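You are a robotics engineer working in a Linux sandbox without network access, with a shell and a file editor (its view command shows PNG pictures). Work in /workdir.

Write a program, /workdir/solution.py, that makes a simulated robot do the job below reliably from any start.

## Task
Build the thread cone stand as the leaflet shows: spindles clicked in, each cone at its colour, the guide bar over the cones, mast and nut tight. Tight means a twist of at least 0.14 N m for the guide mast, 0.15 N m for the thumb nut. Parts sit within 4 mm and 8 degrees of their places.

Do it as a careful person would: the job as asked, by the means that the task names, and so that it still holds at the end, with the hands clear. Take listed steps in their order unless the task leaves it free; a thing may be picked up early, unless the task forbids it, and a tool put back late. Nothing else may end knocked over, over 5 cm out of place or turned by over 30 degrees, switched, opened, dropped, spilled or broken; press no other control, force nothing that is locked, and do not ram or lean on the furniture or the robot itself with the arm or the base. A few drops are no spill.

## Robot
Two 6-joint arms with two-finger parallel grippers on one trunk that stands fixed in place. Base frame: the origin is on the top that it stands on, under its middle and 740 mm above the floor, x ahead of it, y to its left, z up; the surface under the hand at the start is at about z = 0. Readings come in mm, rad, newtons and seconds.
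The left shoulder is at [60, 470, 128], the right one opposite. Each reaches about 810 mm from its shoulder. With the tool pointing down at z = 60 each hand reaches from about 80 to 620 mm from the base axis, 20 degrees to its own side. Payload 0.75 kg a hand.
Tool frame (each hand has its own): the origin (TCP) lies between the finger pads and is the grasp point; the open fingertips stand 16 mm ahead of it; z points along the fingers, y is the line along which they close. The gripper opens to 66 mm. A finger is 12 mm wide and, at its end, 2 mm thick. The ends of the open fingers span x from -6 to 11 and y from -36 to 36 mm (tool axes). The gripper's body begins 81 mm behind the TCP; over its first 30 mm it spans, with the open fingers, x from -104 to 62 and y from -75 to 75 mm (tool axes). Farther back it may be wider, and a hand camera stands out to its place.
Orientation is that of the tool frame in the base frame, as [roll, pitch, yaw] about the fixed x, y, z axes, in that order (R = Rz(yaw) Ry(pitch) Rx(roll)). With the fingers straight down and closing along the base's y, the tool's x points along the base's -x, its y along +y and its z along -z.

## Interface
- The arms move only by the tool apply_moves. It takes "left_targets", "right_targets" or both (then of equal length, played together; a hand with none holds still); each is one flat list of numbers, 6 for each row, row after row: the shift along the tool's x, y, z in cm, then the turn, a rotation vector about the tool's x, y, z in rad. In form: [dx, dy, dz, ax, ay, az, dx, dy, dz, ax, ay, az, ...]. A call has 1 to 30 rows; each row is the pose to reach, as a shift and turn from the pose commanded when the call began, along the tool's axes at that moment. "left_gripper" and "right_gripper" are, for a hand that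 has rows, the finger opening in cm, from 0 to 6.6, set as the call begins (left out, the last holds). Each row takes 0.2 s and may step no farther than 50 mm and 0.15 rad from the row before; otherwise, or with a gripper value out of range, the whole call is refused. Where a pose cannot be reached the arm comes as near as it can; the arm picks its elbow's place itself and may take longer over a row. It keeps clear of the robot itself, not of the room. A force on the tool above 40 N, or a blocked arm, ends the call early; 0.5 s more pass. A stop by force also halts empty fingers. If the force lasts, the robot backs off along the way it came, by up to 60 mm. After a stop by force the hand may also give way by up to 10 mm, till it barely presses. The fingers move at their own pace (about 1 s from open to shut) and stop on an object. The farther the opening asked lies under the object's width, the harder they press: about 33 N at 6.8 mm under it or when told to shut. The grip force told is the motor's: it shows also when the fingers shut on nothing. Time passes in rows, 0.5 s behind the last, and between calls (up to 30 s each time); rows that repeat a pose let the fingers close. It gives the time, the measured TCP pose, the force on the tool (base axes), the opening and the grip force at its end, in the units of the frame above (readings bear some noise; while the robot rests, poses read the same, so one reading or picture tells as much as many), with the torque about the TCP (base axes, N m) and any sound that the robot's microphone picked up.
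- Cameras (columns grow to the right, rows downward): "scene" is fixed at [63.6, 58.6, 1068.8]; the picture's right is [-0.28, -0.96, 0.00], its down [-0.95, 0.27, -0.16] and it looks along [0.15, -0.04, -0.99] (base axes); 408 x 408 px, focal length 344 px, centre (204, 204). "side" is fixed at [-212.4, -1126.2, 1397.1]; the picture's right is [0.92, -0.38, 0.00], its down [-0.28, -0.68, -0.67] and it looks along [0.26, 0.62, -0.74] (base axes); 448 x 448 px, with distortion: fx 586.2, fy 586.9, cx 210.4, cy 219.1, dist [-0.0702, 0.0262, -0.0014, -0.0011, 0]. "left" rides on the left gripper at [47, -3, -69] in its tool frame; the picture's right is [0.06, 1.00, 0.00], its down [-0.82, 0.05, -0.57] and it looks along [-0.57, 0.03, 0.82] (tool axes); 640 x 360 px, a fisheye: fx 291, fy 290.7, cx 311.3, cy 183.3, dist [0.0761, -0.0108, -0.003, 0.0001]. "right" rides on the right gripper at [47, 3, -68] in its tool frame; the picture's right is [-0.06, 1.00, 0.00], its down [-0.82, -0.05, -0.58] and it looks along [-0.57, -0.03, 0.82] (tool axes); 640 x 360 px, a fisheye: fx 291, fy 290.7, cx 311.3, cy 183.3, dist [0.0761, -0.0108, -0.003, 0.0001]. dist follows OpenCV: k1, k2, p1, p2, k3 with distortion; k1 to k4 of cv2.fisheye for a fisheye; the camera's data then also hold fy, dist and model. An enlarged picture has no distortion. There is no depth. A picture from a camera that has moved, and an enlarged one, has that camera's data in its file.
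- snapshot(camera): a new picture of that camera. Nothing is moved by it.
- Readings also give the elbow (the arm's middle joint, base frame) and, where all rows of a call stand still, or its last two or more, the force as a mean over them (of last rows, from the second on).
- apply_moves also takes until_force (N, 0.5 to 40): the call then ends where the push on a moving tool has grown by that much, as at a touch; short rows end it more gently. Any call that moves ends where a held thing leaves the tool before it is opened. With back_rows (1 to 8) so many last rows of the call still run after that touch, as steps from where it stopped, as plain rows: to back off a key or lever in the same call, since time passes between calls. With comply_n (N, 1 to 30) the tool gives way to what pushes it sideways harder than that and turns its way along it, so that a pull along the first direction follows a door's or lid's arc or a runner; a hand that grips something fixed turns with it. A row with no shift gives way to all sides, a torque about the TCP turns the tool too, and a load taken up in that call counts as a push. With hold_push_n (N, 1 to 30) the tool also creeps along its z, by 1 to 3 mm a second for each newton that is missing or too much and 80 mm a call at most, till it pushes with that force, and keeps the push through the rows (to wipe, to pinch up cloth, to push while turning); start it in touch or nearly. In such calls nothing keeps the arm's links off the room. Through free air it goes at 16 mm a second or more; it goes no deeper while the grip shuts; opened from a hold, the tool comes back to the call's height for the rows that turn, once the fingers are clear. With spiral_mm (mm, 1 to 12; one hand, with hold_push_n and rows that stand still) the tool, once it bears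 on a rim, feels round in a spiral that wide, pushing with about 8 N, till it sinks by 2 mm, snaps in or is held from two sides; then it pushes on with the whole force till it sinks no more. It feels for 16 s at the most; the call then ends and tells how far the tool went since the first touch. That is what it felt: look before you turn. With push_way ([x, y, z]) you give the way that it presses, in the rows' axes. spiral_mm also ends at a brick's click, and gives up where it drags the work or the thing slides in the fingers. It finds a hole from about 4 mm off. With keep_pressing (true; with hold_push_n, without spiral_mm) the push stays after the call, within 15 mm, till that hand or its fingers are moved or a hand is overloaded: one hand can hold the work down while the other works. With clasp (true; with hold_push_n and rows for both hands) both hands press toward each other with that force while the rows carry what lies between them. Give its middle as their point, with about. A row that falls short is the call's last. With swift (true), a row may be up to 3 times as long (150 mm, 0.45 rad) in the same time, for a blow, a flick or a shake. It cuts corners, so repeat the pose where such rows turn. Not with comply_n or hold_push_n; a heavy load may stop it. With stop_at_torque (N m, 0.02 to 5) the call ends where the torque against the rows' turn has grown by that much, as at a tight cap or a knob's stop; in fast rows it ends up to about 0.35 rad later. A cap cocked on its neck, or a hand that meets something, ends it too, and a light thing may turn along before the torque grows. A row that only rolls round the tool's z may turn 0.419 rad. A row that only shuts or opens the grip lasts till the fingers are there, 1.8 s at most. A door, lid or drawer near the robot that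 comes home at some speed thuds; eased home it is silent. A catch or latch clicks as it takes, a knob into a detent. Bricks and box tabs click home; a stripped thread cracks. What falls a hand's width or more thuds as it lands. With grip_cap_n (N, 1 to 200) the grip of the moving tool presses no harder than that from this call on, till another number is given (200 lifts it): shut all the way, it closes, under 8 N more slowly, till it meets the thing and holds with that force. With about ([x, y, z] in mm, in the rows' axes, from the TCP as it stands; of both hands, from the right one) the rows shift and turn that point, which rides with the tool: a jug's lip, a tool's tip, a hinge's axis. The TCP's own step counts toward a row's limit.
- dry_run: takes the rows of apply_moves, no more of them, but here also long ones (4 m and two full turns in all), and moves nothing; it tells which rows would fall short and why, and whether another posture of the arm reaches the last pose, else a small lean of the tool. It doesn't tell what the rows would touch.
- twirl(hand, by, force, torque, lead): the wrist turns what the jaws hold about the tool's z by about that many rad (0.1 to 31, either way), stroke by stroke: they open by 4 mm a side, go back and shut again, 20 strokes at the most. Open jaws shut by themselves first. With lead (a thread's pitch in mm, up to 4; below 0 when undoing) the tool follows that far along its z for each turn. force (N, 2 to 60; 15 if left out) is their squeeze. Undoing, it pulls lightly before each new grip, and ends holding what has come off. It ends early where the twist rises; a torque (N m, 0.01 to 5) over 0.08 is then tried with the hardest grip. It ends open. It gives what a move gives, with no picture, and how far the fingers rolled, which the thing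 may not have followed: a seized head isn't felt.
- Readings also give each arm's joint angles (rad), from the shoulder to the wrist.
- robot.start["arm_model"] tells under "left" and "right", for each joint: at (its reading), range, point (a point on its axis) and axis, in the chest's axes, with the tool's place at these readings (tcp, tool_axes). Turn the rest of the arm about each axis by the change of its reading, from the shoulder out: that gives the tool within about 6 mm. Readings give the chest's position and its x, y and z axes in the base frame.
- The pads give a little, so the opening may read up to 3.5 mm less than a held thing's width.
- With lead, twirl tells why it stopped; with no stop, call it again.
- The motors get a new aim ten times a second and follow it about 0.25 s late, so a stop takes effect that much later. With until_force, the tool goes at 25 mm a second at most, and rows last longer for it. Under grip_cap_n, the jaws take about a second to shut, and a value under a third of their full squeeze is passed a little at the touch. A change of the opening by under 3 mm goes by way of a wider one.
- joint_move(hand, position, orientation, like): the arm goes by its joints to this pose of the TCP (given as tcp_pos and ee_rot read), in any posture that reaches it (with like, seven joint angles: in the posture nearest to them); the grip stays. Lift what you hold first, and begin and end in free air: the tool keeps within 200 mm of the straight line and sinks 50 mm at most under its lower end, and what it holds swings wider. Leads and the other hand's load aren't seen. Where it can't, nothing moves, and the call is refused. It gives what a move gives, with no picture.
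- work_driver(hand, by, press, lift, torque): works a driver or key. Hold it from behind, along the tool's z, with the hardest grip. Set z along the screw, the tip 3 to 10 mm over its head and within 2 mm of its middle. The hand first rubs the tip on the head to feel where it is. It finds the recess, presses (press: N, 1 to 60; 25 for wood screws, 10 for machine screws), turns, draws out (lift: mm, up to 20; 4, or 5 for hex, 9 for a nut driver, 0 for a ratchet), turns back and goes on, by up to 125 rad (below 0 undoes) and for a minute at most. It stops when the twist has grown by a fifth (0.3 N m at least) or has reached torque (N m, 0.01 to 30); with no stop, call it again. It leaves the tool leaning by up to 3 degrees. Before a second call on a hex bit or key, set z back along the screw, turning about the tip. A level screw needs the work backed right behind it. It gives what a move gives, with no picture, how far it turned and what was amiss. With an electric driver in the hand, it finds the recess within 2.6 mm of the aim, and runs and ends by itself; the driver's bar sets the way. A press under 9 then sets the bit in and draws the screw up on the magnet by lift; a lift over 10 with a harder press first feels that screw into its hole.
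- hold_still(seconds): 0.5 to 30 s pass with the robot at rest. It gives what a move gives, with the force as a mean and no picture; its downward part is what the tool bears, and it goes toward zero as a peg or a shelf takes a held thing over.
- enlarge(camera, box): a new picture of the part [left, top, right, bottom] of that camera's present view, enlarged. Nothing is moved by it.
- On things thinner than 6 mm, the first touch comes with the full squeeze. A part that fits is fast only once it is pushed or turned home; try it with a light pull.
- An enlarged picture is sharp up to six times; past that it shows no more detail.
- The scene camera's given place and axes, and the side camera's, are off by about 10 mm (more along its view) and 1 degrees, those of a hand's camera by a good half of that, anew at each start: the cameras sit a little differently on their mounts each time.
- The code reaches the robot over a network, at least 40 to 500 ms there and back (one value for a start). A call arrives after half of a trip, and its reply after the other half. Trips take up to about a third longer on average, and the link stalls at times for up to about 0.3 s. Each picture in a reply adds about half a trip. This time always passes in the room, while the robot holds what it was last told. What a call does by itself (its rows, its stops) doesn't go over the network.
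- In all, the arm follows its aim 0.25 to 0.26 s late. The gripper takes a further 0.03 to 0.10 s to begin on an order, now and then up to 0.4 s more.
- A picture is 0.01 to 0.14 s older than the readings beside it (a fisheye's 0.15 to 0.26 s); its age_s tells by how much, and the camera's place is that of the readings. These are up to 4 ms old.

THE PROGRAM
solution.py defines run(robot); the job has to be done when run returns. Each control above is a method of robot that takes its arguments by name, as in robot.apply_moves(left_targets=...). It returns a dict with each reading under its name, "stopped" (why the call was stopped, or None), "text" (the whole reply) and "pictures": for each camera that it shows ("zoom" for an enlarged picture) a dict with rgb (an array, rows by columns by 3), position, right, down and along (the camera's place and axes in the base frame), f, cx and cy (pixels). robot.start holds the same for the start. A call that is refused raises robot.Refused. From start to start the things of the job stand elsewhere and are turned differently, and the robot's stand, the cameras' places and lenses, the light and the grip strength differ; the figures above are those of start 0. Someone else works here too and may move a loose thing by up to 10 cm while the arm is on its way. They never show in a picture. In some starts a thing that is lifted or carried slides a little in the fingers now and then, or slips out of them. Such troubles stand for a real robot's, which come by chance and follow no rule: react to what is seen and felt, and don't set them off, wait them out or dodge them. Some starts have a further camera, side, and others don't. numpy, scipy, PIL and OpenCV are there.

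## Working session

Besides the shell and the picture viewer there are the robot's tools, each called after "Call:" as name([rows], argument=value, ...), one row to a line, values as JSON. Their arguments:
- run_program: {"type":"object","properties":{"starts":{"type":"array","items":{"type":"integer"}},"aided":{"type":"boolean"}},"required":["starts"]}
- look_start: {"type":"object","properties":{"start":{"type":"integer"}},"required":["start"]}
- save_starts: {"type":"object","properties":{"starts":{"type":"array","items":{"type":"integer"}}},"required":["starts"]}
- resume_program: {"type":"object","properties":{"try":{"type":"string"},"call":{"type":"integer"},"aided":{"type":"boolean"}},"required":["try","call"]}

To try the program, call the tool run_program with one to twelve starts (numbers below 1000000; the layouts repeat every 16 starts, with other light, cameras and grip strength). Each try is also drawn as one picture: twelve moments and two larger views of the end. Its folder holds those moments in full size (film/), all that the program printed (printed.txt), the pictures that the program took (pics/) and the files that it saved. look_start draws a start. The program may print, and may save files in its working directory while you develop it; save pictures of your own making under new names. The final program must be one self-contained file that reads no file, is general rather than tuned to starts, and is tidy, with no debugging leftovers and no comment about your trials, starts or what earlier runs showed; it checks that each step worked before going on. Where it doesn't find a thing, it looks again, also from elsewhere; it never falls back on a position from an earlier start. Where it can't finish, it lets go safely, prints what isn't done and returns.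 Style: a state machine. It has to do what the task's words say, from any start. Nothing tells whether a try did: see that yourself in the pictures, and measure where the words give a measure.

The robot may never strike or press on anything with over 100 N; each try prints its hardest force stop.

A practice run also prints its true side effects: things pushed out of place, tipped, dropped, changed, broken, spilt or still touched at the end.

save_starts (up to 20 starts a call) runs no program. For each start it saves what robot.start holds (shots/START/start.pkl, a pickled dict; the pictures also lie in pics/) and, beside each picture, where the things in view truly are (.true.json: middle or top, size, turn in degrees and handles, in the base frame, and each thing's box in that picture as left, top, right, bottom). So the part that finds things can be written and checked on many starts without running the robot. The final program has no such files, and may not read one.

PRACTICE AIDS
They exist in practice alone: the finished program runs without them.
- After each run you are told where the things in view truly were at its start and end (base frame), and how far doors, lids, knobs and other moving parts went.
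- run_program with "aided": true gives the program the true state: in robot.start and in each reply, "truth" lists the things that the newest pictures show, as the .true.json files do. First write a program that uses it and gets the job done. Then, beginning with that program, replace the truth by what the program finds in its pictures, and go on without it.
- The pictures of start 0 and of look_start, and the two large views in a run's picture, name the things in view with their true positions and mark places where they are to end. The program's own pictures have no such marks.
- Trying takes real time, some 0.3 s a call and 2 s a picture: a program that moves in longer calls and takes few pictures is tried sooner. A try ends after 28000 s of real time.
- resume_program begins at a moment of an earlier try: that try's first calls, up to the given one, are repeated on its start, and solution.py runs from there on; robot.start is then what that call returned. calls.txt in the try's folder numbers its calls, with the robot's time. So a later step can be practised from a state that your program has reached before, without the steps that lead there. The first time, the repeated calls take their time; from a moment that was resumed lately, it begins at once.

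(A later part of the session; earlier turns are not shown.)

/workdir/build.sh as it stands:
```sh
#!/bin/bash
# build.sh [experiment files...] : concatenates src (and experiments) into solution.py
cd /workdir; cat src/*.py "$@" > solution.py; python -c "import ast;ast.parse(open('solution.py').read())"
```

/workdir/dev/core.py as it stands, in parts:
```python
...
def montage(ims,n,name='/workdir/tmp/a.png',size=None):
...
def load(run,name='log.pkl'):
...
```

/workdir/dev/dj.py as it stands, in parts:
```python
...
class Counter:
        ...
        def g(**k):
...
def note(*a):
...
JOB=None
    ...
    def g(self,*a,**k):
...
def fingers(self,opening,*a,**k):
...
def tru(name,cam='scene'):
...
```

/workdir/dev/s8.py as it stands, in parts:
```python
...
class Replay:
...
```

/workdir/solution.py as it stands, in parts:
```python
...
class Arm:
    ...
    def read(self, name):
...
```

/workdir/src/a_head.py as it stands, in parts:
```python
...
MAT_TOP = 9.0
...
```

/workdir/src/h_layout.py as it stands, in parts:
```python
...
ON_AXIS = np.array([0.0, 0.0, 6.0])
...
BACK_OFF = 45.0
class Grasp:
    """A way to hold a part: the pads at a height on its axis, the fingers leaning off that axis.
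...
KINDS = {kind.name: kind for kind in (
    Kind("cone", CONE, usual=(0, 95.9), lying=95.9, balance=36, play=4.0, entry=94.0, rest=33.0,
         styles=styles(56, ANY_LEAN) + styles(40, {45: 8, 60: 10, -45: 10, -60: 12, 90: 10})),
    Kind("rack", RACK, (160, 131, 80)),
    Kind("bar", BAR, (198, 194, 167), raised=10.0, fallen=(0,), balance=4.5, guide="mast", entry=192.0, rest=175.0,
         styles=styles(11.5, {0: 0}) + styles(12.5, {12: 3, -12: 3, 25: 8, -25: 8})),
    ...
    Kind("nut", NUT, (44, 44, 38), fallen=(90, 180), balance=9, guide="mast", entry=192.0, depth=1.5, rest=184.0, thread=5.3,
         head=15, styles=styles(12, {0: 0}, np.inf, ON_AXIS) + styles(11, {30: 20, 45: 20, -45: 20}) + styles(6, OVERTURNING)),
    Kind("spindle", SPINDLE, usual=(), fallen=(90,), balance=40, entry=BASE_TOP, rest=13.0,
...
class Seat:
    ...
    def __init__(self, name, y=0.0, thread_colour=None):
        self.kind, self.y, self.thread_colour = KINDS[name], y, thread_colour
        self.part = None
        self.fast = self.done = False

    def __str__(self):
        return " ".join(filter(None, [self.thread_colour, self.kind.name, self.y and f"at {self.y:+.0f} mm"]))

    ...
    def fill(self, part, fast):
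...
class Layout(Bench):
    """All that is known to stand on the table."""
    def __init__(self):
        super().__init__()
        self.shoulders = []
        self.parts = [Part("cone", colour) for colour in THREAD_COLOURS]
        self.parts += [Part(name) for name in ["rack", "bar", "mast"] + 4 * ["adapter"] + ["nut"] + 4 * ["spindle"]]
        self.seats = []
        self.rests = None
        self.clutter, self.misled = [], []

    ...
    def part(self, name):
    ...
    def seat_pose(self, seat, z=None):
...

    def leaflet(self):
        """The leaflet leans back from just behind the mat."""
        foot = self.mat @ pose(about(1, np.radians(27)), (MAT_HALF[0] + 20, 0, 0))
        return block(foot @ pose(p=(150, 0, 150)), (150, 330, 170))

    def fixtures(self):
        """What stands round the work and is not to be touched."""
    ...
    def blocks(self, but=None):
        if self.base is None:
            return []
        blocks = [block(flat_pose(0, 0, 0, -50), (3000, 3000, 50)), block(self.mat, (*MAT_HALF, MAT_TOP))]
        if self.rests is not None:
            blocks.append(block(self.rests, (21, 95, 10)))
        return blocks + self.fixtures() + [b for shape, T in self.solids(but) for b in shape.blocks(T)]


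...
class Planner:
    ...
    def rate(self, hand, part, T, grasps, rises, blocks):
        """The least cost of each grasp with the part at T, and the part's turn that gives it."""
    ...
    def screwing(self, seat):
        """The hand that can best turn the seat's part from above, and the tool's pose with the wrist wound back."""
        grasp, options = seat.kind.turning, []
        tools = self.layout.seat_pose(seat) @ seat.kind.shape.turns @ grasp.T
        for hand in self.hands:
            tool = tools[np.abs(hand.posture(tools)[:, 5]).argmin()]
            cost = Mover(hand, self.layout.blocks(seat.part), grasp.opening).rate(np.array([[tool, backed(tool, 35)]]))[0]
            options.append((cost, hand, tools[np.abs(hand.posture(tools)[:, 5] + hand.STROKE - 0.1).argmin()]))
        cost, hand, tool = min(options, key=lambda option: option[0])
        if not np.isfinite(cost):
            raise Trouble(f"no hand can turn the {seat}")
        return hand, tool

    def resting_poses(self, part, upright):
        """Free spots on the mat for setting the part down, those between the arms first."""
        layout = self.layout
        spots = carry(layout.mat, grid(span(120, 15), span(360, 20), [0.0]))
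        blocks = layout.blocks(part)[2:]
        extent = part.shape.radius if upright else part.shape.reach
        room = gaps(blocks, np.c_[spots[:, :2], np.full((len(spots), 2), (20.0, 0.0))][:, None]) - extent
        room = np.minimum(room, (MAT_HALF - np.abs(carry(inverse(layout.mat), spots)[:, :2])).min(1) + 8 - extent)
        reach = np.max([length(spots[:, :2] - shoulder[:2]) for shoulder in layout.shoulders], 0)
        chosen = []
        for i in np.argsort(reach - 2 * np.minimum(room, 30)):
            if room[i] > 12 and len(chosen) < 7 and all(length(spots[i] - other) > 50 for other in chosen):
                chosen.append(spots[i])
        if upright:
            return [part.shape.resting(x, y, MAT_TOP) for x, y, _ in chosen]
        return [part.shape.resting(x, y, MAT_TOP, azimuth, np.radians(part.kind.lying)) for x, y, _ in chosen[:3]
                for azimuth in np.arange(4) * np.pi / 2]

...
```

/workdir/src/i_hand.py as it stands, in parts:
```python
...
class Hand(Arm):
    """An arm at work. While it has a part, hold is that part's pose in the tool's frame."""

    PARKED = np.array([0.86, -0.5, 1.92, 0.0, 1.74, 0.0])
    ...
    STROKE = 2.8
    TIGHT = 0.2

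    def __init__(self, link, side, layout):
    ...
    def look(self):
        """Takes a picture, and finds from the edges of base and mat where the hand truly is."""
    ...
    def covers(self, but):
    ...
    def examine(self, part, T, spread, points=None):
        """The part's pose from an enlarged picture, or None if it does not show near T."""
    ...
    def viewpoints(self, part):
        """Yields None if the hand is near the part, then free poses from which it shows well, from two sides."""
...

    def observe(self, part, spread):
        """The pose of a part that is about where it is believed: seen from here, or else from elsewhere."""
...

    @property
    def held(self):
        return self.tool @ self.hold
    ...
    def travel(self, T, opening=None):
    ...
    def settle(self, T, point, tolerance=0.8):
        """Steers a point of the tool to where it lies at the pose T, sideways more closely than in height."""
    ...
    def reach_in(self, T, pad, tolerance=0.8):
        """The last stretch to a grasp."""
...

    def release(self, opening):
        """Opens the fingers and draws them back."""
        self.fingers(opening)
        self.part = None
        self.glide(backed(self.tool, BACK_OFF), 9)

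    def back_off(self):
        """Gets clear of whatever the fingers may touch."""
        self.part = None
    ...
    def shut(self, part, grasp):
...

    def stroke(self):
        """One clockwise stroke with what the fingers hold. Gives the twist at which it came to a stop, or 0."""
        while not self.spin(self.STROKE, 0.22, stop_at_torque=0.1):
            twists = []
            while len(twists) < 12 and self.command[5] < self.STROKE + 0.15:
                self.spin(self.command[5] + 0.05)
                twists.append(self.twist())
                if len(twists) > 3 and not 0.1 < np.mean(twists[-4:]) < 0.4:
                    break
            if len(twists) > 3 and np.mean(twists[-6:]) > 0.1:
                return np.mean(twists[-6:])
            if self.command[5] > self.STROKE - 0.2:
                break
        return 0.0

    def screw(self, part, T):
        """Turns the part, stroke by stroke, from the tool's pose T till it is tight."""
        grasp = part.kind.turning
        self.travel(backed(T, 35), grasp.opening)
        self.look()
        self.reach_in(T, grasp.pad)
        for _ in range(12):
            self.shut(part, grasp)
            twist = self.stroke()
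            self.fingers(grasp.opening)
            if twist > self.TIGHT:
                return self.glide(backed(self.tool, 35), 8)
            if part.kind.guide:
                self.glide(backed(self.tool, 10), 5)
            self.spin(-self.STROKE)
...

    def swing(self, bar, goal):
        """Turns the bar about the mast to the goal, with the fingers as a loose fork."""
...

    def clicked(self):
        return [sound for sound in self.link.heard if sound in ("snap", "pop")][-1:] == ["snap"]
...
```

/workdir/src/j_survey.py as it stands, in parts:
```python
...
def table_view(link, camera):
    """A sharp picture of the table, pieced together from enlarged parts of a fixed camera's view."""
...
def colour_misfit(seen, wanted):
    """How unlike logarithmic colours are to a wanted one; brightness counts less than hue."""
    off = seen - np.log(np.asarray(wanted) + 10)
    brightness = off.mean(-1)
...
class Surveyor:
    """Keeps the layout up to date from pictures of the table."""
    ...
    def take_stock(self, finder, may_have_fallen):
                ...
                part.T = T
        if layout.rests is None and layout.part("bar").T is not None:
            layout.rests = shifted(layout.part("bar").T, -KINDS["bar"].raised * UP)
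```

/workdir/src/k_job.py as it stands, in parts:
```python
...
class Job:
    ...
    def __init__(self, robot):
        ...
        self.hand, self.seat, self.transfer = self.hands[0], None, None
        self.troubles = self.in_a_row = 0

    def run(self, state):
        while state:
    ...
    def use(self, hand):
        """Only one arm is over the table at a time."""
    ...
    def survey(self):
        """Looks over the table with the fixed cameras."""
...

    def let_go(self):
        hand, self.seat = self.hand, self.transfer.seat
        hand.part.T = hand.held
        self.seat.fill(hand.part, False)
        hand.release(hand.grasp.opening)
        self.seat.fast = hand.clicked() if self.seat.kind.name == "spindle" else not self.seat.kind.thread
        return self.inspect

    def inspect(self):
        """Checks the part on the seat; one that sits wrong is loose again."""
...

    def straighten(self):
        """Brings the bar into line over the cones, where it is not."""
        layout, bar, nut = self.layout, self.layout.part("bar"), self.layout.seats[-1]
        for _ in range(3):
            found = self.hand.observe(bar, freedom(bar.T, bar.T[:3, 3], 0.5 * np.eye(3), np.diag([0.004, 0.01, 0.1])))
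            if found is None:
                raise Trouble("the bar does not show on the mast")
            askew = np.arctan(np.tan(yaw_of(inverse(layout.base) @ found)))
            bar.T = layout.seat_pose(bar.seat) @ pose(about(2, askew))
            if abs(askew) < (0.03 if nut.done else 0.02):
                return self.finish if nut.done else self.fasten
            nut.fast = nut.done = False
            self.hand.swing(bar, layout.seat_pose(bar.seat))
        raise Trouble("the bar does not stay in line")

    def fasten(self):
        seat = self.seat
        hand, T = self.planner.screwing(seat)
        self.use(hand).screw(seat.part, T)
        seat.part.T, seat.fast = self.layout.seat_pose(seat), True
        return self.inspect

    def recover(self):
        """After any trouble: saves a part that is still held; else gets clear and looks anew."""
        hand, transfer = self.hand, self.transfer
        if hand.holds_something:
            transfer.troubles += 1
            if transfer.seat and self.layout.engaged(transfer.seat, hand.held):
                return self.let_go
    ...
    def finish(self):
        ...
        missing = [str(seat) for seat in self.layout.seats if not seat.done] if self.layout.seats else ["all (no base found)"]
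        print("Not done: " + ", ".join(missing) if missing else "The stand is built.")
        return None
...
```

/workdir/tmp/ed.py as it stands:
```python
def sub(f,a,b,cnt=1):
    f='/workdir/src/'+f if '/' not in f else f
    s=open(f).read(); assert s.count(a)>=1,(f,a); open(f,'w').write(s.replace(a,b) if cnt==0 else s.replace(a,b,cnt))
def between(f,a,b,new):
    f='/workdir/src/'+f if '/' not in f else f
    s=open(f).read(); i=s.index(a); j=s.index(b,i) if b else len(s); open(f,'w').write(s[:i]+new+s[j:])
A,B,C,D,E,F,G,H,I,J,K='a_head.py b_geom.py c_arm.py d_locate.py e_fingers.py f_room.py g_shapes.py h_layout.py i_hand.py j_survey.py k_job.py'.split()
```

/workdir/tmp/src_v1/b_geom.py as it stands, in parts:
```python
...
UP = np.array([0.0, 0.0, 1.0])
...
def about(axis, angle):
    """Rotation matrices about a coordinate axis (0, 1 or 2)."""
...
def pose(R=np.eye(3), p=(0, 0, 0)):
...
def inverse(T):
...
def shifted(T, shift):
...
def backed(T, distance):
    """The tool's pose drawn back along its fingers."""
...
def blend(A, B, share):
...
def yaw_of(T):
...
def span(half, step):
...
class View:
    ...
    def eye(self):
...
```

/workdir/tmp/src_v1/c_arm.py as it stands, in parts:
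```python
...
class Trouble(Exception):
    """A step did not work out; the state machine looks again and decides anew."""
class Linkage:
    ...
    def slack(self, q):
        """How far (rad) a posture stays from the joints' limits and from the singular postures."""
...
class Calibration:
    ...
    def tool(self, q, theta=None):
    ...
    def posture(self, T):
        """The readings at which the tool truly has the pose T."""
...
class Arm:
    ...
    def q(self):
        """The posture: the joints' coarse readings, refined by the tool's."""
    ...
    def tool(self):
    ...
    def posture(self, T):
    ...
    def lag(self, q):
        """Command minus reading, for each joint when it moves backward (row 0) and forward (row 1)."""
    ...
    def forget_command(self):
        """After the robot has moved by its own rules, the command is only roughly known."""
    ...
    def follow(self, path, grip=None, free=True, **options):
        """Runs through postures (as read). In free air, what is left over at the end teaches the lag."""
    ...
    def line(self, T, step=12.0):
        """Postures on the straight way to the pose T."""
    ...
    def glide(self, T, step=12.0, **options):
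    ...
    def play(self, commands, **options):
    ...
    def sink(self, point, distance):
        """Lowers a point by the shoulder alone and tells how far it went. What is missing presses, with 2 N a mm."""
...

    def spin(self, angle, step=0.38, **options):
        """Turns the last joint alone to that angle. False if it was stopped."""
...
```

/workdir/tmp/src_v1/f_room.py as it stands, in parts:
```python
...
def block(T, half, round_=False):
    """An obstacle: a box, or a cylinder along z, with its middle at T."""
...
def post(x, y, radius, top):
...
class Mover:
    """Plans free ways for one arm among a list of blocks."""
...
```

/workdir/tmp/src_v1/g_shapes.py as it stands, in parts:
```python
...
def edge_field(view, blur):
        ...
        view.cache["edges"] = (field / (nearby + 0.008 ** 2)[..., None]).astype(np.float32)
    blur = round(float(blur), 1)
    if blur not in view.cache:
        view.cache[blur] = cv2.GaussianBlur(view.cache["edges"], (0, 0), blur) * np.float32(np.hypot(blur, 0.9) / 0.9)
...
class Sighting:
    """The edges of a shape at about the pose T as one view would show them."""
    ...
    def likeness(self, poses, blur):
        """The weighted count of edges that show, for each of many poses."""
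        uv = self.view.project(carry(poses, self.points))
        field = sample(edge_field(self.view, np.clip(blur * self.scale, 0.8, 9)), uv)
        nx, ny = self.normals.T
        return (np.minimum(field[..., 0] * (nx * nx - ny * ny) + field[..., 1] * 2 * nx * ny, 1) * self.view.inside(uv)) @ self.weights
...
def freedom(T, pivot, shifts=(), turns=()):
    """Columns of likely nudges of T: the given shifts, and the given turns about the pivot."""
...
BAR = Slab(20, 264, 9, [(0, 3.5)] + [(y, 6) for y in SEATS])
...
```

```bash
cd /workdir/dev; ls ../runs/025_start35/ | grep stock; cat > /tmp/t.py <<'E'
import sys; sys.path.insert(0,'/workdir/dev')
from core import *
fs=sorted(glob.glob('/workdir/runs/025_start35/stock_*.jpg'),key=lambda f:int(f.split('_')[-1][:-4]))
ims=[cv2.imread(f) for f in fs]; print([i.shape for i in ims])
h=ims[0].shape[0]
montage([i[int(.18*h):int(.62*h),int(.02*h):int(.5*h)] for i in ims],2)
E
python /tmp/t.py
python - <<'E'
import pickle,numpy as np
n,s,r=pickle.load(open('/workdir/runs/025_start37/ck_560.pkl','rb')); print(n,s,r['right_joint angles'],r['right_tcp_pos'])
n,s,r=pickle.load(open('/workdir/runs/025_start37/ck_561.pkl','rb')); print(n,s,r['right_joint angles'],r['right_tcp_pos'])
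E
sed -n 318,342p ../runs/025_start37/notes.txt | cut -c1-200
```

```text
stock_14.jpg
stock_330.jpg
[(1112, 1112, 3), (1112, 1112, 3)]
560 let_go [1.051, 0.597, 0.0, 0.775, -0.072, 1.805, 2.798] [322.7, -39.1, 203.1]
561 recover [1.052, 0.602, 0.0, 0.775, -0.072, 1.803, 2.8] [323.1, -38.1, 199.8]
[545]   fit NUT 0.74 moved [ 0.4  0.2 -1.2] [ 0.1  0.2 -0. ] at [ 112.5 -184.7   38.8] [-0.9  0.3] sd [0.15, 0.11, 0.21]
[545] PLACE t=1104 real 1230 
[548]   look (11, 116) [ 0.  -0.2  0. ] [-0.   0.  -0.2] sd 0.5 base [316.2 -38.8] -0.77
[549]   fit NUT 0.74 moved [-0.  0.  0.] [ 0.2  0.1 -0. ] at [ -9.9  10.2 214.7] [ 0.4 -0.3] sd [0.09, 0.15, 0.21]
[550]   fit MAST 0.75 moved [0. 0. 0.] [-0.1 -0.1 -0. ] at [-0.  0. 25.] [-0.1  0.1] sd [0.0, 0.0, 0.0]
[559]   feed True gl0.3,0.3,198.0 st-0.5,-0.7,196.6 st-0.8,-0.9,197.0 st0.1,0.2,200.5 st-0.4,0.1,200.3 st-0.6,0.1,200.4 st-1.2,-0.8,198.7 si-0.3,0.2,189.3(F1) 
[560]   stroke 0.0 si-0.3,0.2,189.3(F1) tw 0.00
[560] LET_GO t=1132 real 1264 
[561] TROUBLE the right arm cannot reach there
[561] RECOVER t=1134 real 1266 
[562] SURVEY t=1135 real 1267 
[573]   look (10, 11) [ 0.1 -0.2 -0.6] [ 0.  -0.   0.1] sd 1.5 base [313.2 -38.9] 0.44
[573]     try rack 0.46 [259.7 246.8   9.5] 1
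[573]   stock 0s lost |
[573] CALIBRATE t=1146 real 1280 
[573] CHOOSE t=1146 real 1280 
[573] INSPECT t=1146 real 1280 
[575]   look (7, 78) [-0.1  0.2 -0.2] [0.  0.  0.1] sd 0.5 base [316.1 -38.8] -0.79
[576]   fit NUT 0.67 moved [-0.9  1.1  0.7] [ 1.2 -0.4 -0. ] at [ -0.5   0.4 189.2] [0.4 0. ] sd [0.16, 0.28, 0.23]
[576] STRAIGHTEN t=1158 real 1286 
[577]   look (7, 80) [-0.1  0.4 -0. ] [0.  0.  0.1] sd 0.5 base [316.  -38.8] -0.81
[578]   fit BAR 0.67 moved [-0.3  0.2  0.4] [ 0.  -0.2  0. ] at [ -0.3   0.2 175.4] [-0.2 -0. ] sd [0.14, 0.21, 0.26]
[578] FASTEN t=1158 real 1289 
[580]   look (7, 0) [-0.1  0.  -0. ] [ 0.  0. -0.] sd 0.5 base [316.3 -38.8] -0.76
[582]   settle  gl-0.3,0.5,205.4 
```

View /workdir/tmp/a.png

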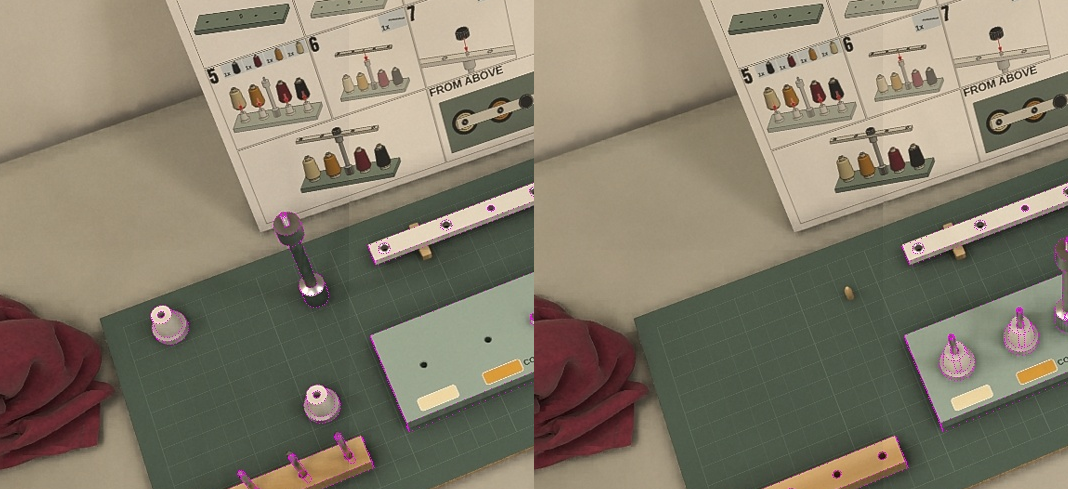

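```bash
cd /workdir/dev; sed -i 's/int(.18\*h):int(.62\*h),int(.02\*h):int(.5\*h)/int(.5*h):int(.85*h),int(.05*h):int(.45*h)/' /tmp/t.py; python /tmp/t.py; cat > /tmp/t2.py <<'E'
import sys,os; sys.path.insert(0,'/workdir/dev'); os.chdir('/tmp')
G={'__name__':'sol'}; exec(open('/workdir/runs/025_start37/solution.py').read(),G); globals().update({k:v for k,v in G.items() if k!='__name__'})
E
grep -n "restore\|ck_" /workdir/dev/*.py | grep -v "^/workdir/dev/dj\|xl.py" | head
```

```text
[(1112, 1112, 3), (1112, 1112, 3)]
/workdir/dev/s8.py:3:faulthandler.dump_traceback_later(100)
/workdir/dev/x6.py:2:    link,arms,bench,th,hold=restore('/workdir/runs/014_start4/ck_tw.pkl',robot); robot=link.robot; a=arms['left']; bx,by=bench.base[:2,3]; ref=(bx,by,25)
/workdir/dev/x7.py:2:    link,arms,bench,th,hold=restore('/workdir/runs/015_start4/ck_seat.pkl',robot); robot=link.robot; a=arms['left']; bx,by=bench.base[:2,3]
/workdir/dev/x9.py:2:    link,arms,bench,th=restore('/workdir/runs/013_start4/ck_cal.pkl',robot); a=arms['left']; bx,by=bench.base[:2,3]; R=[]
/workdir/dev/y2.py:2:RESUME='022_start4/ck_575.pkl'
```

View /workdir/tmp/a.png

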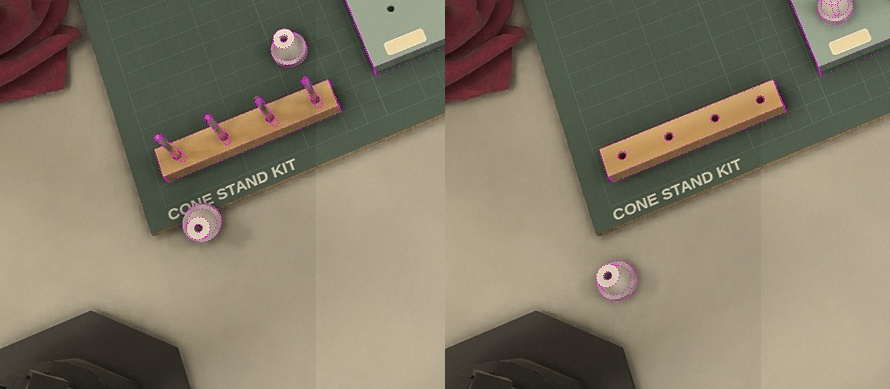

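```bash
cd /workdir/tmp; cat > e1.py <<'E'
from ed import *
# memory
sub(G,'''    blur = round(float(blur), 1)
''','''    blur = 1.2 ** round(np.log(blur) / np.log(1.2))
''')
sub(G,'''        """The weighted count of edges that show, for each of many poses."""
''','''        """The weighted count of edges that show, for each of many poses."""
        if len(poses) > 500:
            return np.concatenate([self.likeness(poses[k:k + 500], blur) for k in range(0, len(poses), 500)])
''')
sub(J,"off = seen - np.log(np.asarray(wanted) + 10)","off = seen - np.log(np.asarray(wanted, np.float32) + 10)")
# holders
sub(H,"        self.rests = None\n        self.clutter, self.misled = [], []","        self.holders, self.clutter, self.misled = {}, [], []")
sub(H,'''        if self.rests is not None:
            blocks.append(block(self.rests, (21, 95, 10)))
        return blocks + self.fixtures() + [b''','''        return blocks + list(self.holders.values()) + self.fixtures() + [b''')
sub(H,'''    def leaflet(self):''','''    def note_holders(self):
        """The bar is laid out on two rests, the mast on a peg; these stay behind."""
        bar, mast = self.part("bar").T, self.part("mast").T
        if bar is not None:
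            self.holders.setdefault("bar", block(shifted(bar, -KINDS["bar"].raised * UP), (21, 95, 10)))
        if mast is not None:
            self.holders.setdefault("mast", post(*mast[:2, 3], 4, MAT_TOP + 15))

    def leaflet(self):''')
between(J,'''        if layout.rests is None''',None,'''        layout.note_holders()
''')
sub(H,"         head=15, styles","         head=17, styles")
sub(H,'''        self.fast = self.done = False

''','''        self.fast = self.done = False
        self.strokes = 0

''')
sub(H,"        tools = self.layout.seat_pose(seat) @ seat.kind.shape.turns @ grasp.T\n",
"""        height = np.clip(seat.part.T[2, 3], seat.kind.rest, seat.kind.rest + seat.kind.thread)
        tools = self.layout.seat_pose(seat, height) @ seat.kind.shape.turns @ grasp.T
""")
# hand
between(I,"    def observe(self, part, spread):","    @property\n    def held",'''    def observe(self, part, spread, swivels=False):
        """The pose of a part that is about where it is believed, and turned anyhow if it swivels.
        It is seen from here, or else from elsewhere."""
        for T in self.viewpoints(part):
            if T is not None:
                self.travel(T, 66)
            view, guess = self.look(), part.T
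            if swivels:
                view.covers = self.covers(part)
                guess = max(guess @ pose(about(2, span(np.pi / 2, 0.03))),
                            key=lambda T: Sighting(part.shape, T, view).likeness(T[None], 1.5)[0])
            found = self.examine(part, guess, spread)
            if found is not None:
                return found
        return None

''')
between(I,"    def release(self, opening):","    def back_off",'''    def release(self, opening):
        """Opens the fingers and draws them back, as far as the arm reaches."""
        self.fingers(opening)
        self.part = None
        path = self.line(backed(self.tool, BACK_OFF), 9)
        self.follow(path[np.minimum.accumulate(self.linkage.slack(path)) > 0])

''')
between(I,"    def stroke(self):","    def swing",'''    def stroke(self):
        """One clockwise stroke with what the fingers hold. Where the twist rises it goes on in small
        steps, till that is ample or the fingers slip. Gives the highest twist that lasted, or 0."""
        while not self.spin(self.STROKE, 0.22, stop_at_torque=0.1):
            twists, peak = [], 0.0
            while len(twists) < 12 and self.command[5] < self.STROKE + 0.15 and peak < self.AMPLE:
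                self.spin(self.command[5] + 0.05)
                twists.append(self.twist())
                if len(twists) > 2:
                    peak = max(peak, np.mean(twists[-3:]))
                if len(twists) > 3 and peak < 0.1:
                    break
            if peak > 0.13 or self.command[5] > self.STROKE - 0.2:
                return peak if self.command[5] < self.STROKE + 0.15 or peak > self.AMPLE else 0.0
        return 0.0

    def screw(self, part, T):
        """Gives the part one stroke from the tool's pose T. True if it is tight then."""
        grasp = part.kind.turning
        self.travel(backed(T, 35), grasp.opening)
        self.look()
        self.reach_in(T, grasp.pad, 1.0)
        self.relax()
        self.shut(part, grasp)
        twist = self.stroke()
        self.release(grasp.opening)
        return twist > self.TIGHT

''')
sub(I,"    TIGHT = 0.2\n","    TIGHT, AMPLE = 0.2, 0.31\n")
sub(C,'''    def spin(self''','''    def relax(self):
        """Takes the push off the shoulder, so that the hand does not creep on."""
        command = self.command.copy()
        command[1] = self.q[1] + self.lag(self.q)[:, 1].mean()
        self.play([command], rest=0)

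    def spin(self''')
between(K,"    def let_go(self):","    def inspect",'''    def let_go(self):
        hand, self.seat = self.hand, self.transfer.seat
        hand.part.T = hand.held
        self.seat.fill(hand.part, False)
        hand.release(hand.grasp.opening)
        self.seat.fast = hand.clicked() if self.seat.kind.name == "spindle" else not self.seat.kind.thread
        return self.inspect

''')
between(K,"    def straighten(self):","    def recover",'''    def straighten(self):
        """Brings the bar into line over the cones, where it is not."""
        layout, bar, nut = self.layout, self.layout.part("bar"), self.layout.seats[-1]
        for _ in range(4):
            found = self.hand.observe(bar, freedom(bar.T, bar.T[:3, 3], 0.5 * np.eye(3), np.diag([0.006, 0.006, 0.03])), True)
            if found is None:
                raise Trouble("the bar does not show on the mast")
            askew = np.arctan(np.tan(yaw_of(inverse(layout.base) @ found)))
            bar.T = layout.seat_pose(bar.seat) @ pose(about(2, askew))
            self.in_line = abs(askew) < (0.028 if nut.done else 0.02)
            if self.in_line:
                return self.finish if nut.done else self.fasten
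            nut.fast = nut.done = False
            self.use(self.planner.swinging(bar)).swing(bar, layout.seat_pose(bar.seat))
        raise Trouble("the bar does not stay in line")

    def fasten(self):
        """One stroke on the mast or the nut."""
        seat, self.in_line = self.seat, False
        seat.strokes += 1
        if seat.strokes > 25:
            return self.give_up
        hand, T = self.planner.screwing(seat)
        seat.fast = self.use(hand).screw(seat.part, T)
        seat.part.T = self.layout.seat_pose(seat, max(seat.part.T[2, 3] - 1, seat.kind.rest))
        return self.inspect

''')
sub(K,"        self.troubles = self.in_a_row = 0\n","        self.troubles = self.in_a_row = 0\n        self.in_line = False\n")
sub(K,'''        print("Not done: "''','''        missing += [] if self.in_line else ["bar in line over the cones"]
        print("Not done: "''')
between(I,"    def swing(self, bar, goal):","    def clicked",'''    def fork(self, bar, goal):
        """The best run of tool poses that turns the bar about the mast to the goal, and its cost."""
        grasp = Grasp(BAR, 9, 0, 0, pad=ON_AXIS)
        forks = np.array([pose(p=(0, y, 0)) @ turn_ @ grasp.T for y in (-84, 84, -60, 60) for turn_ in BAR.turns])
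        tools = blend(bar.T, goal, np.linspace(0, 1, 12)) @ forks[:, None]
        runs = np.concatenate([backed(tools[:, :1], 35), tools, backed(tools[:, -1:], 35)], 1)
        costs = Mover(self, self.layout.blocks(bar), 44).rate(runs) + np.repeat([0, 6], 4)
        return tools[costs.argmin()], costs.min()

    def swing(self, bar, goal):
        """Turns the bar about the mast to the goal, with the fingers as a loose fork."""
        tools = self.fork(bar, goal)[0]
        self.travel(backed(tools[0], 35), 44)
        self.look()
        self.reach_in(tools[0], ON_AXIS, 1.5)
        self.fingers(2 * BAR.half[0] + 1)
        self.follow(self.posture(tools), free=False)
        self.settle(tools[-1], ON_AXIS, 0.6)
        bar.T = goal
        self.release(36)

''')
sub(H,'''    def resting_poses(self''','''    def swinging(self, bar):
        """The hand that can best turn the bar into line."""
        costs = [hand.fork(bar, self.layout.seat_pose(bar.seat))[1] for hand in self.hands]
        if not np.isfinite(min(costs)):
            raise Trouble("no hand can turn the bar")
        return self.hands[np.argmin(costs)]

    def resting_poses(self''')
E
python e1.py; cd ../dev; OMP_NUM_THREADS=1 timeout 200 python s8.py 025_start34; grep -n "rests" ../src/* *.py | cut -c1-150
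```

```text
[1385 1385]
31.079283714294434 382.608
../src/g_shapes.py:19:        """Likely nudges of the solid where it rests, if its place is known to about doubt (mm)."""
../src/h_layout.py:188:        """The bar is laid out on two rests, the mast on a peg; these stay behind."""
../src/i_hand.py:303:        """Slides the held part straight down to the goal's level and on till it rests."""
tl.py:5:    layout.base=flat_pose(bx,by,0); layout.mat=flat_pose(bx+34.8,by-.1,0); layout.rack=flat_pose(bx-60,by+284.5,0,9); layout.rests=flat_pose(b
```

```bash
cd /workdir; cat > dev/y10.py <<'E'

RESUME='025_start36/ck_533.pkl'
_restore=restore
def restore(path,robot):
    global JOB
    job,state=_restore(path,robot); JOB=job
    job.layout.holders={}; job.in_line=False
    for s in job.layout.seats: s.strokes=0
    job.link.readings=robot.start; job.link.robot.n=539
    h=job.hand=job.hands[0]; h.forget_command(); h.command[1]=h.q[1]+h.lag(h.q)[1,1]
    def show(w): note(w,'tcp z %.1f'%h.tool[2,3],'spin %.2f'%h.q[5],tru('bar'),tru('nut','left'))
    show('start'); g=KINDS['nut'].turning; T=h.tool
    for k in range(2):
        h.fingers(0); show('shut')
        for a in(-1.5,0,1.4,2.8): h.spin(a,.22); show('spun')
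        h.fingers(g.opening); show('open'); h.glide(backed(h.tool,10),5); show('up'); h.spin(-2.8); show('back')
        if k==0: h.glide(backed(h.tool,-8),4); h.sink(g.pad,2.6); show('down')
    h.release(g.opening)
    return job,job.inspect
E
./build.sh dev/dj.py dev/y10.py
```

```text
(no output)
```

Call:
resume_program(try="025_start36", call=539, aided=true)

```text
start 36: the program ran to its end; ended at 1379 s after 150 calls; force stops 0; side effects: none; picture: runs/026_start36/film.png
truly, at the start (base frame, mm): cone adapter middle [491.0, 309.0, 26.0], turned -25.0 degrees; cone adapter middle [343.0, 454.0, 26.0], turned 137.0 degrees; cone adapter middle [340.0, 389.0, 26.0], turned 25.0 degrees; cone adapter middle [115.0, 344.0, 17.0], turned -176.0 degrees; overlocker cone middle [123.0, -311.0, 41.0], turned -87.0 degrees; overlocker cone middle [365.0, -244.0, 50.0], turned -22.0 degrees; overlocker cone middle [282.0, -202.0, 50.0], turned 35.0 degrees; overlocker cone middle [350.0, -165.0, 50.0], turned -90.0 degrees; thread guide bar middle [455.0, 50.0, 24.0], turned -90.0 degrees; steel spindle middle [260.0, 412.0, 53.0], turned -90.0 degrees; steel spindle middle [260.0, 367.0, 53.0], turned -90.0 degrees; steel spindle middle [260.0, 322.0, 53.0], turned -90.0 degrees; steel spindle middle [260.0, 277.0, 53.0], turned -90.0 degrees; guide mast middle [440.0, 250.0, 93.0], turned -90.0 degrees; thumb nut middle [475.0, -138.0, 17.0], turned -176.0 degrees; cone stand base middle [320.0, 60.0, 23.0], turned -90.0 degrees
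truly, at the end (base frame, mm): cone adapter middle [319.0, -58.0, 42.0], turned -73.0 degrees; cone adapter middle [320.0, 178.0, 42.0], turned 67.0 degrees; cone adapter middle [321.0, 110.0, 42.0], turned 135.0 degrees; cone adapter middle [320.0, 9.0, 42.0], turned 95.0 degrees; overlocker cone middle [320.0, 177.0, 74.0], turned 4.0 degrees; overlocker cone middle [322.0, 109.0, 74.0], turned -61.0 degrees; overlocker cone middle [320.0, 9.0, 74.0], turned 46.0 degrees; overlocker cone middle [319.0, -58.0, 74.0], turned 51.0 degrees; thread guide bar middle [319.0, 60.0, 180.0], turned -91.0 degrees; steel spindle middle [320.0, -58.0, 53.0], turned 20.0 degrees; steel spindle middle [320.0, 10.0, 53.0], turned 70.0 degrees; steel spindle middle [320.0, 110.0, 53.0], turned -41.0 degrees; steel spindle middle [320.0, 178.0, 53.0], turned -92.0 degrees; guide mast middle [320.0, 60.0, 109.0], turned -119.0 degrees; thumb nut middle [320.0, 60.0, 192.0], turned 110.0 degrees; red top middle [476.0, 568.0, 32.0], its own corners (two of the hem, then the upper outer ends) [[480.0, 489.0, 1.0], [472.0, 561.0, 1.0], [574.0, 617.0, 1.0], [399.0, 513.0, 1.0]], the middle of its top edge [498.0, 652.0, 5.0], 21% lying open
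The stand is built.
calls 689 real 244 done 15 troubles 0
```

```bash
cd /workdir; cut -c1-250 runs/026_start36/notes.txt | grep -v "look\|fit NUT" | head -90
```

```text
[541] start tcp z 203.0 spin -2.68 [([321.0, 59.0, 180.0], 0, -90.0)] [([320.0, 60.0, 197.0], 0, 170.0)]
[542]   shut 26.6 21.3
[544] shut tcp z 201.0 spin -2.68 [([321.0, 59.0, 180.0], 0, -90.0)] [([320.0, 60.0, 197.0], 0, 170.0)]
[547] spun tcp z 200.6 spin -1.50 [([321.0, 59.0, 180.0], 0, -90.0)] [([320.0, 60.0, 197.0], 0, 103.0)]
[550] spun tcp z 200.4 spin -0.00 [([321.0, 59.0, 180.0], 0, -90.0)] [([320.0, 60.0, 197.0], 0, 17.0)]
[553] spun tcp z 200.0 spin 1.39 [([321.0, 59.0, 180.0], 0, -90.0)] [([320.0, 60.0, 197.0], 0, -64.0)]
[556] spun tcp z 199.8 spin 2.80 [([321.0, 59.0, 180.0], 0, -90.0)] [([320.0, 60.0, 196.0], 0, -144.0)]
[559] open tcp z 199.6 spin 2.80 [([321.0, 59.0, 180.0], 0, -90.0)] [([320.0, 60.0, 196.0], 0, -144.0)]
[562] up tcp z 206.8 spin 2.80 [([321.0, 59.0, 180.0], 0, -90.0)] [([320.0, 60.0, 196.0], 0, -144.0)]
[565] back tcp z 207.1 spin -2.80 [([321.0, 59.0, 180.0], 0, -90.0)] [([320.0, 60.0, 196.0], 0, -144.0)]
[569] down tcp z 193.7 spin -2.80 [([321.0, 59.0, 180.0], 0, -90.0)] [([320.0, 60.0, 196.0], 0, -144.0)]
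[570]   shut 25.2 21.2
[572] shut tcp z 193.2 spin -2.80 [([321.0, 59.0, 180.0], 0, -90.0)] [([320.0, 60.0, 196.0], 0, -144.0)]
[575] spun tcp z 192.7 spin -1.51 [([320.0, 60.0, 180.0], 0, -143.0)] [([320.0, 59.0, 196.0], 0, 142.0)]
[578] spun tcp z 192.0 spin -0.01 [([321.0, 60.0, 180.0], 0, 133.0)] [([320.0, 59.0, 196.0], 0, 57.0)]
[581] spun tcp z 191.3 spin 1.40 [([321.0, 58.0, 180.0], 0, 53.0)] [([320.0, 59.0, 196.0], 0, -22.0)]
[584] spun tcp z 190.9 spin 2.79 [([321.0, 59.0, 180.0], 0, -27.0)] [([320.0, 60.0, 195.0], 0, -102.0)]
[587] open tcp z 190.7 spin 2.80 [([321.0, 58.0, 180.0], 0, -27.0)] [([320.0, 60.0, 195.0], 0, -102.0)]
[590] up tcp z 199.2 spin 2.80 [([321.0, 58.0, 180.0], 0, -27.0)] [([320.0, 60.0, 195.0], 0, -102.0)]
[593] back tcp z 198.6 spin -2.79 [([319.0, 60.0, 180.0], 3, -145.0)] [([320.0, 59.0, 195.0], 0, -102.0)]
[595] INSPECT t=1180 real 0 
[597] STRAIGHTEN t=1180 real 3 
[599]   fit BAR 0.76 moved [-0.7  0.5  0.5] [ 0.1 -0.1  0.6] at [ -0.7   0.5 175.5] [-0.1 -0.1] sd [0.17, 0.09, 0.34]
[605]   settle  gl68.0,48.5,190.1 
[607]   settle  gl68.0,48.5,190.1 
[612]   fit BAR 0.67 moved [-0.6  0.3  0.4] [-0.1 -0.2 -0.5] at [ -0.6   0.3 175.4] [-0.2  0.1] sd [0.12, 0.14, 0.21]
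[612] FASTEN t=1213 real 29 
[616]   settle  gl-0.0,0.3,211.4 
[618]   shut 26.6 20.7
[619]   stroke 0.0 gl-0.0,0.3,211.4 tw 0.03
[621] INSPECT t=1237 real 58 
[623] STRAIGHTEN t=1237 real 60 
[625]   fit BAR 0.63 moved [-1.1  0.3  0.4] [-0.1 -0.2  0.1] at [ -1.1   0.3 175.4] [-0.2  0.1] sd [0.09, 0.1, 0.28]
[625] FASTEN t=1237 real 64 
[631]   settle  gl0.3,0.4,209.6 
[633]   shut 27.0 20.9
[634]   stroke 0.0 gl0.3,0.4,209.6 tw 0.02
[636] INSPECT t=1273 real 107 
[638] STRAIGHTEN t=1273 real 109 
[640]   fit BAR 0.63 moved [-1.2  0.3  0.4] [-0.1 -0.1 -0.1] at [ -1.2   0.3 175.4] [-0.1  0.1] sd [0.09, 0.1, 0.27]
[640] FASTEN t=1273 real 112 
[646]   settle  gl0.9,-0.3,209.2 
[648]   shut 26.6 20.6
[649]   stroke 0.0 gl0.9,-0.3,209.2 tw 0.03
[651] INSPECT t=1308 real 147 
[653] STRAIGHTEN t=1308 real 150 
[655]   fit BAR 0.64 moved [-0.9  0.3  0.3] [-0.1 -0.2  0. ] at [ -0.9   0.3 175.3] [-0.2  0.1] sd [0.09, 0.1, 0.27]
[655] FASTEN t=1308 real 154 
[665]   settle  gl-1.0,-0.4,208.0 st-0.3,-1.1,211.2 si1.2,-0.9,209.3(F0) st-0.2,-0.3,204.7 gl0.5,-0.8,206.1 
[667]   shut 27.0 20.4
[668]   reply apply_moves None stopped in row 24 (left hand): the torque grew by the amount asked; the com
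[680]   stroke 0.28696249796710666 gl0.5,-0.8,206.1 2.10:0.18 2.15:0.22 2.20:0.24 2.25:0.25 2.30:0.27 2.35:0.27 2.40:0.25 2.45:0.19 2.49:0.26 2.54:0.30 2.59:0.27 2.65:0.29 tw 0.29
[682] INSPECT t=1363 real 233 
[684] CHOOSE t=1363 real 235 
[684] STRAIGHTEN t=1363 real 235 
[686]   fit BAR 0.67 moved [-1.   0.4  0.4] [-0.1 -0.1  1.6] at [ -1.    0.4 175.4] [-0.1  0.1] sd [0.1, 0.14, 0.28]
[686] FINISH t=1363 real 238 
```

```bash
cd /workdir/dev; cat > /tmp/m.py <<'E'
import sys; sys.path.insert(0,'/workdir/dev'); sys.argv=['x']
import os; os.chdir('/workdir/dev')
import resource
from s8 import *
import core,faulthandler; faulthandler.cancel_dump_traceback_later()
def m(w): print(w,resource.getrusage(0).ru_maxrss//1000)
m('start')
def wrap(cls,n):
    f=getattr(cls,n)
    def g(*a,**k):
        b=resource.getrusage(0).ru_maxrss; r=f(*a,**k)
        if resource.getrusage(0).ru_maxrss>b+8000: m(n)
        return r
    setattr(cls,n,g)
for n in('__init__','guesses','fit','clutter','compare','stances'): wrap(Finder,n)
for n in('search_base','search_mat','fit_edges','fit_marks'): wrap(Bench,n)
v=table_view(Replay(glob.glob('/workdir/runs/025_start34')[0]),'scene'); m('table')
L=Layout(); m('layout'); L.shoulders=[np.array([60,s*470,128]) for s in(1,-1)]; S=Surveyor(L); S.survey('scene',v); m('end'); print(list(v.cache))
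E
OMP_NUM_THREADS=1 timeout 200 python /tmp/m.py
```

```text
start 96
table 221
layout 221
__init__ 275
guesses 329
guesses 360
guesses 382
end 382
['edges', 2.0736, 1.7279999999999998, 0.8333333333333334, 2.4883199999999994, 1.0]
```

```bash
cd /workdir; ./build.sh dev/dj.py
```

```text
(no output)
```

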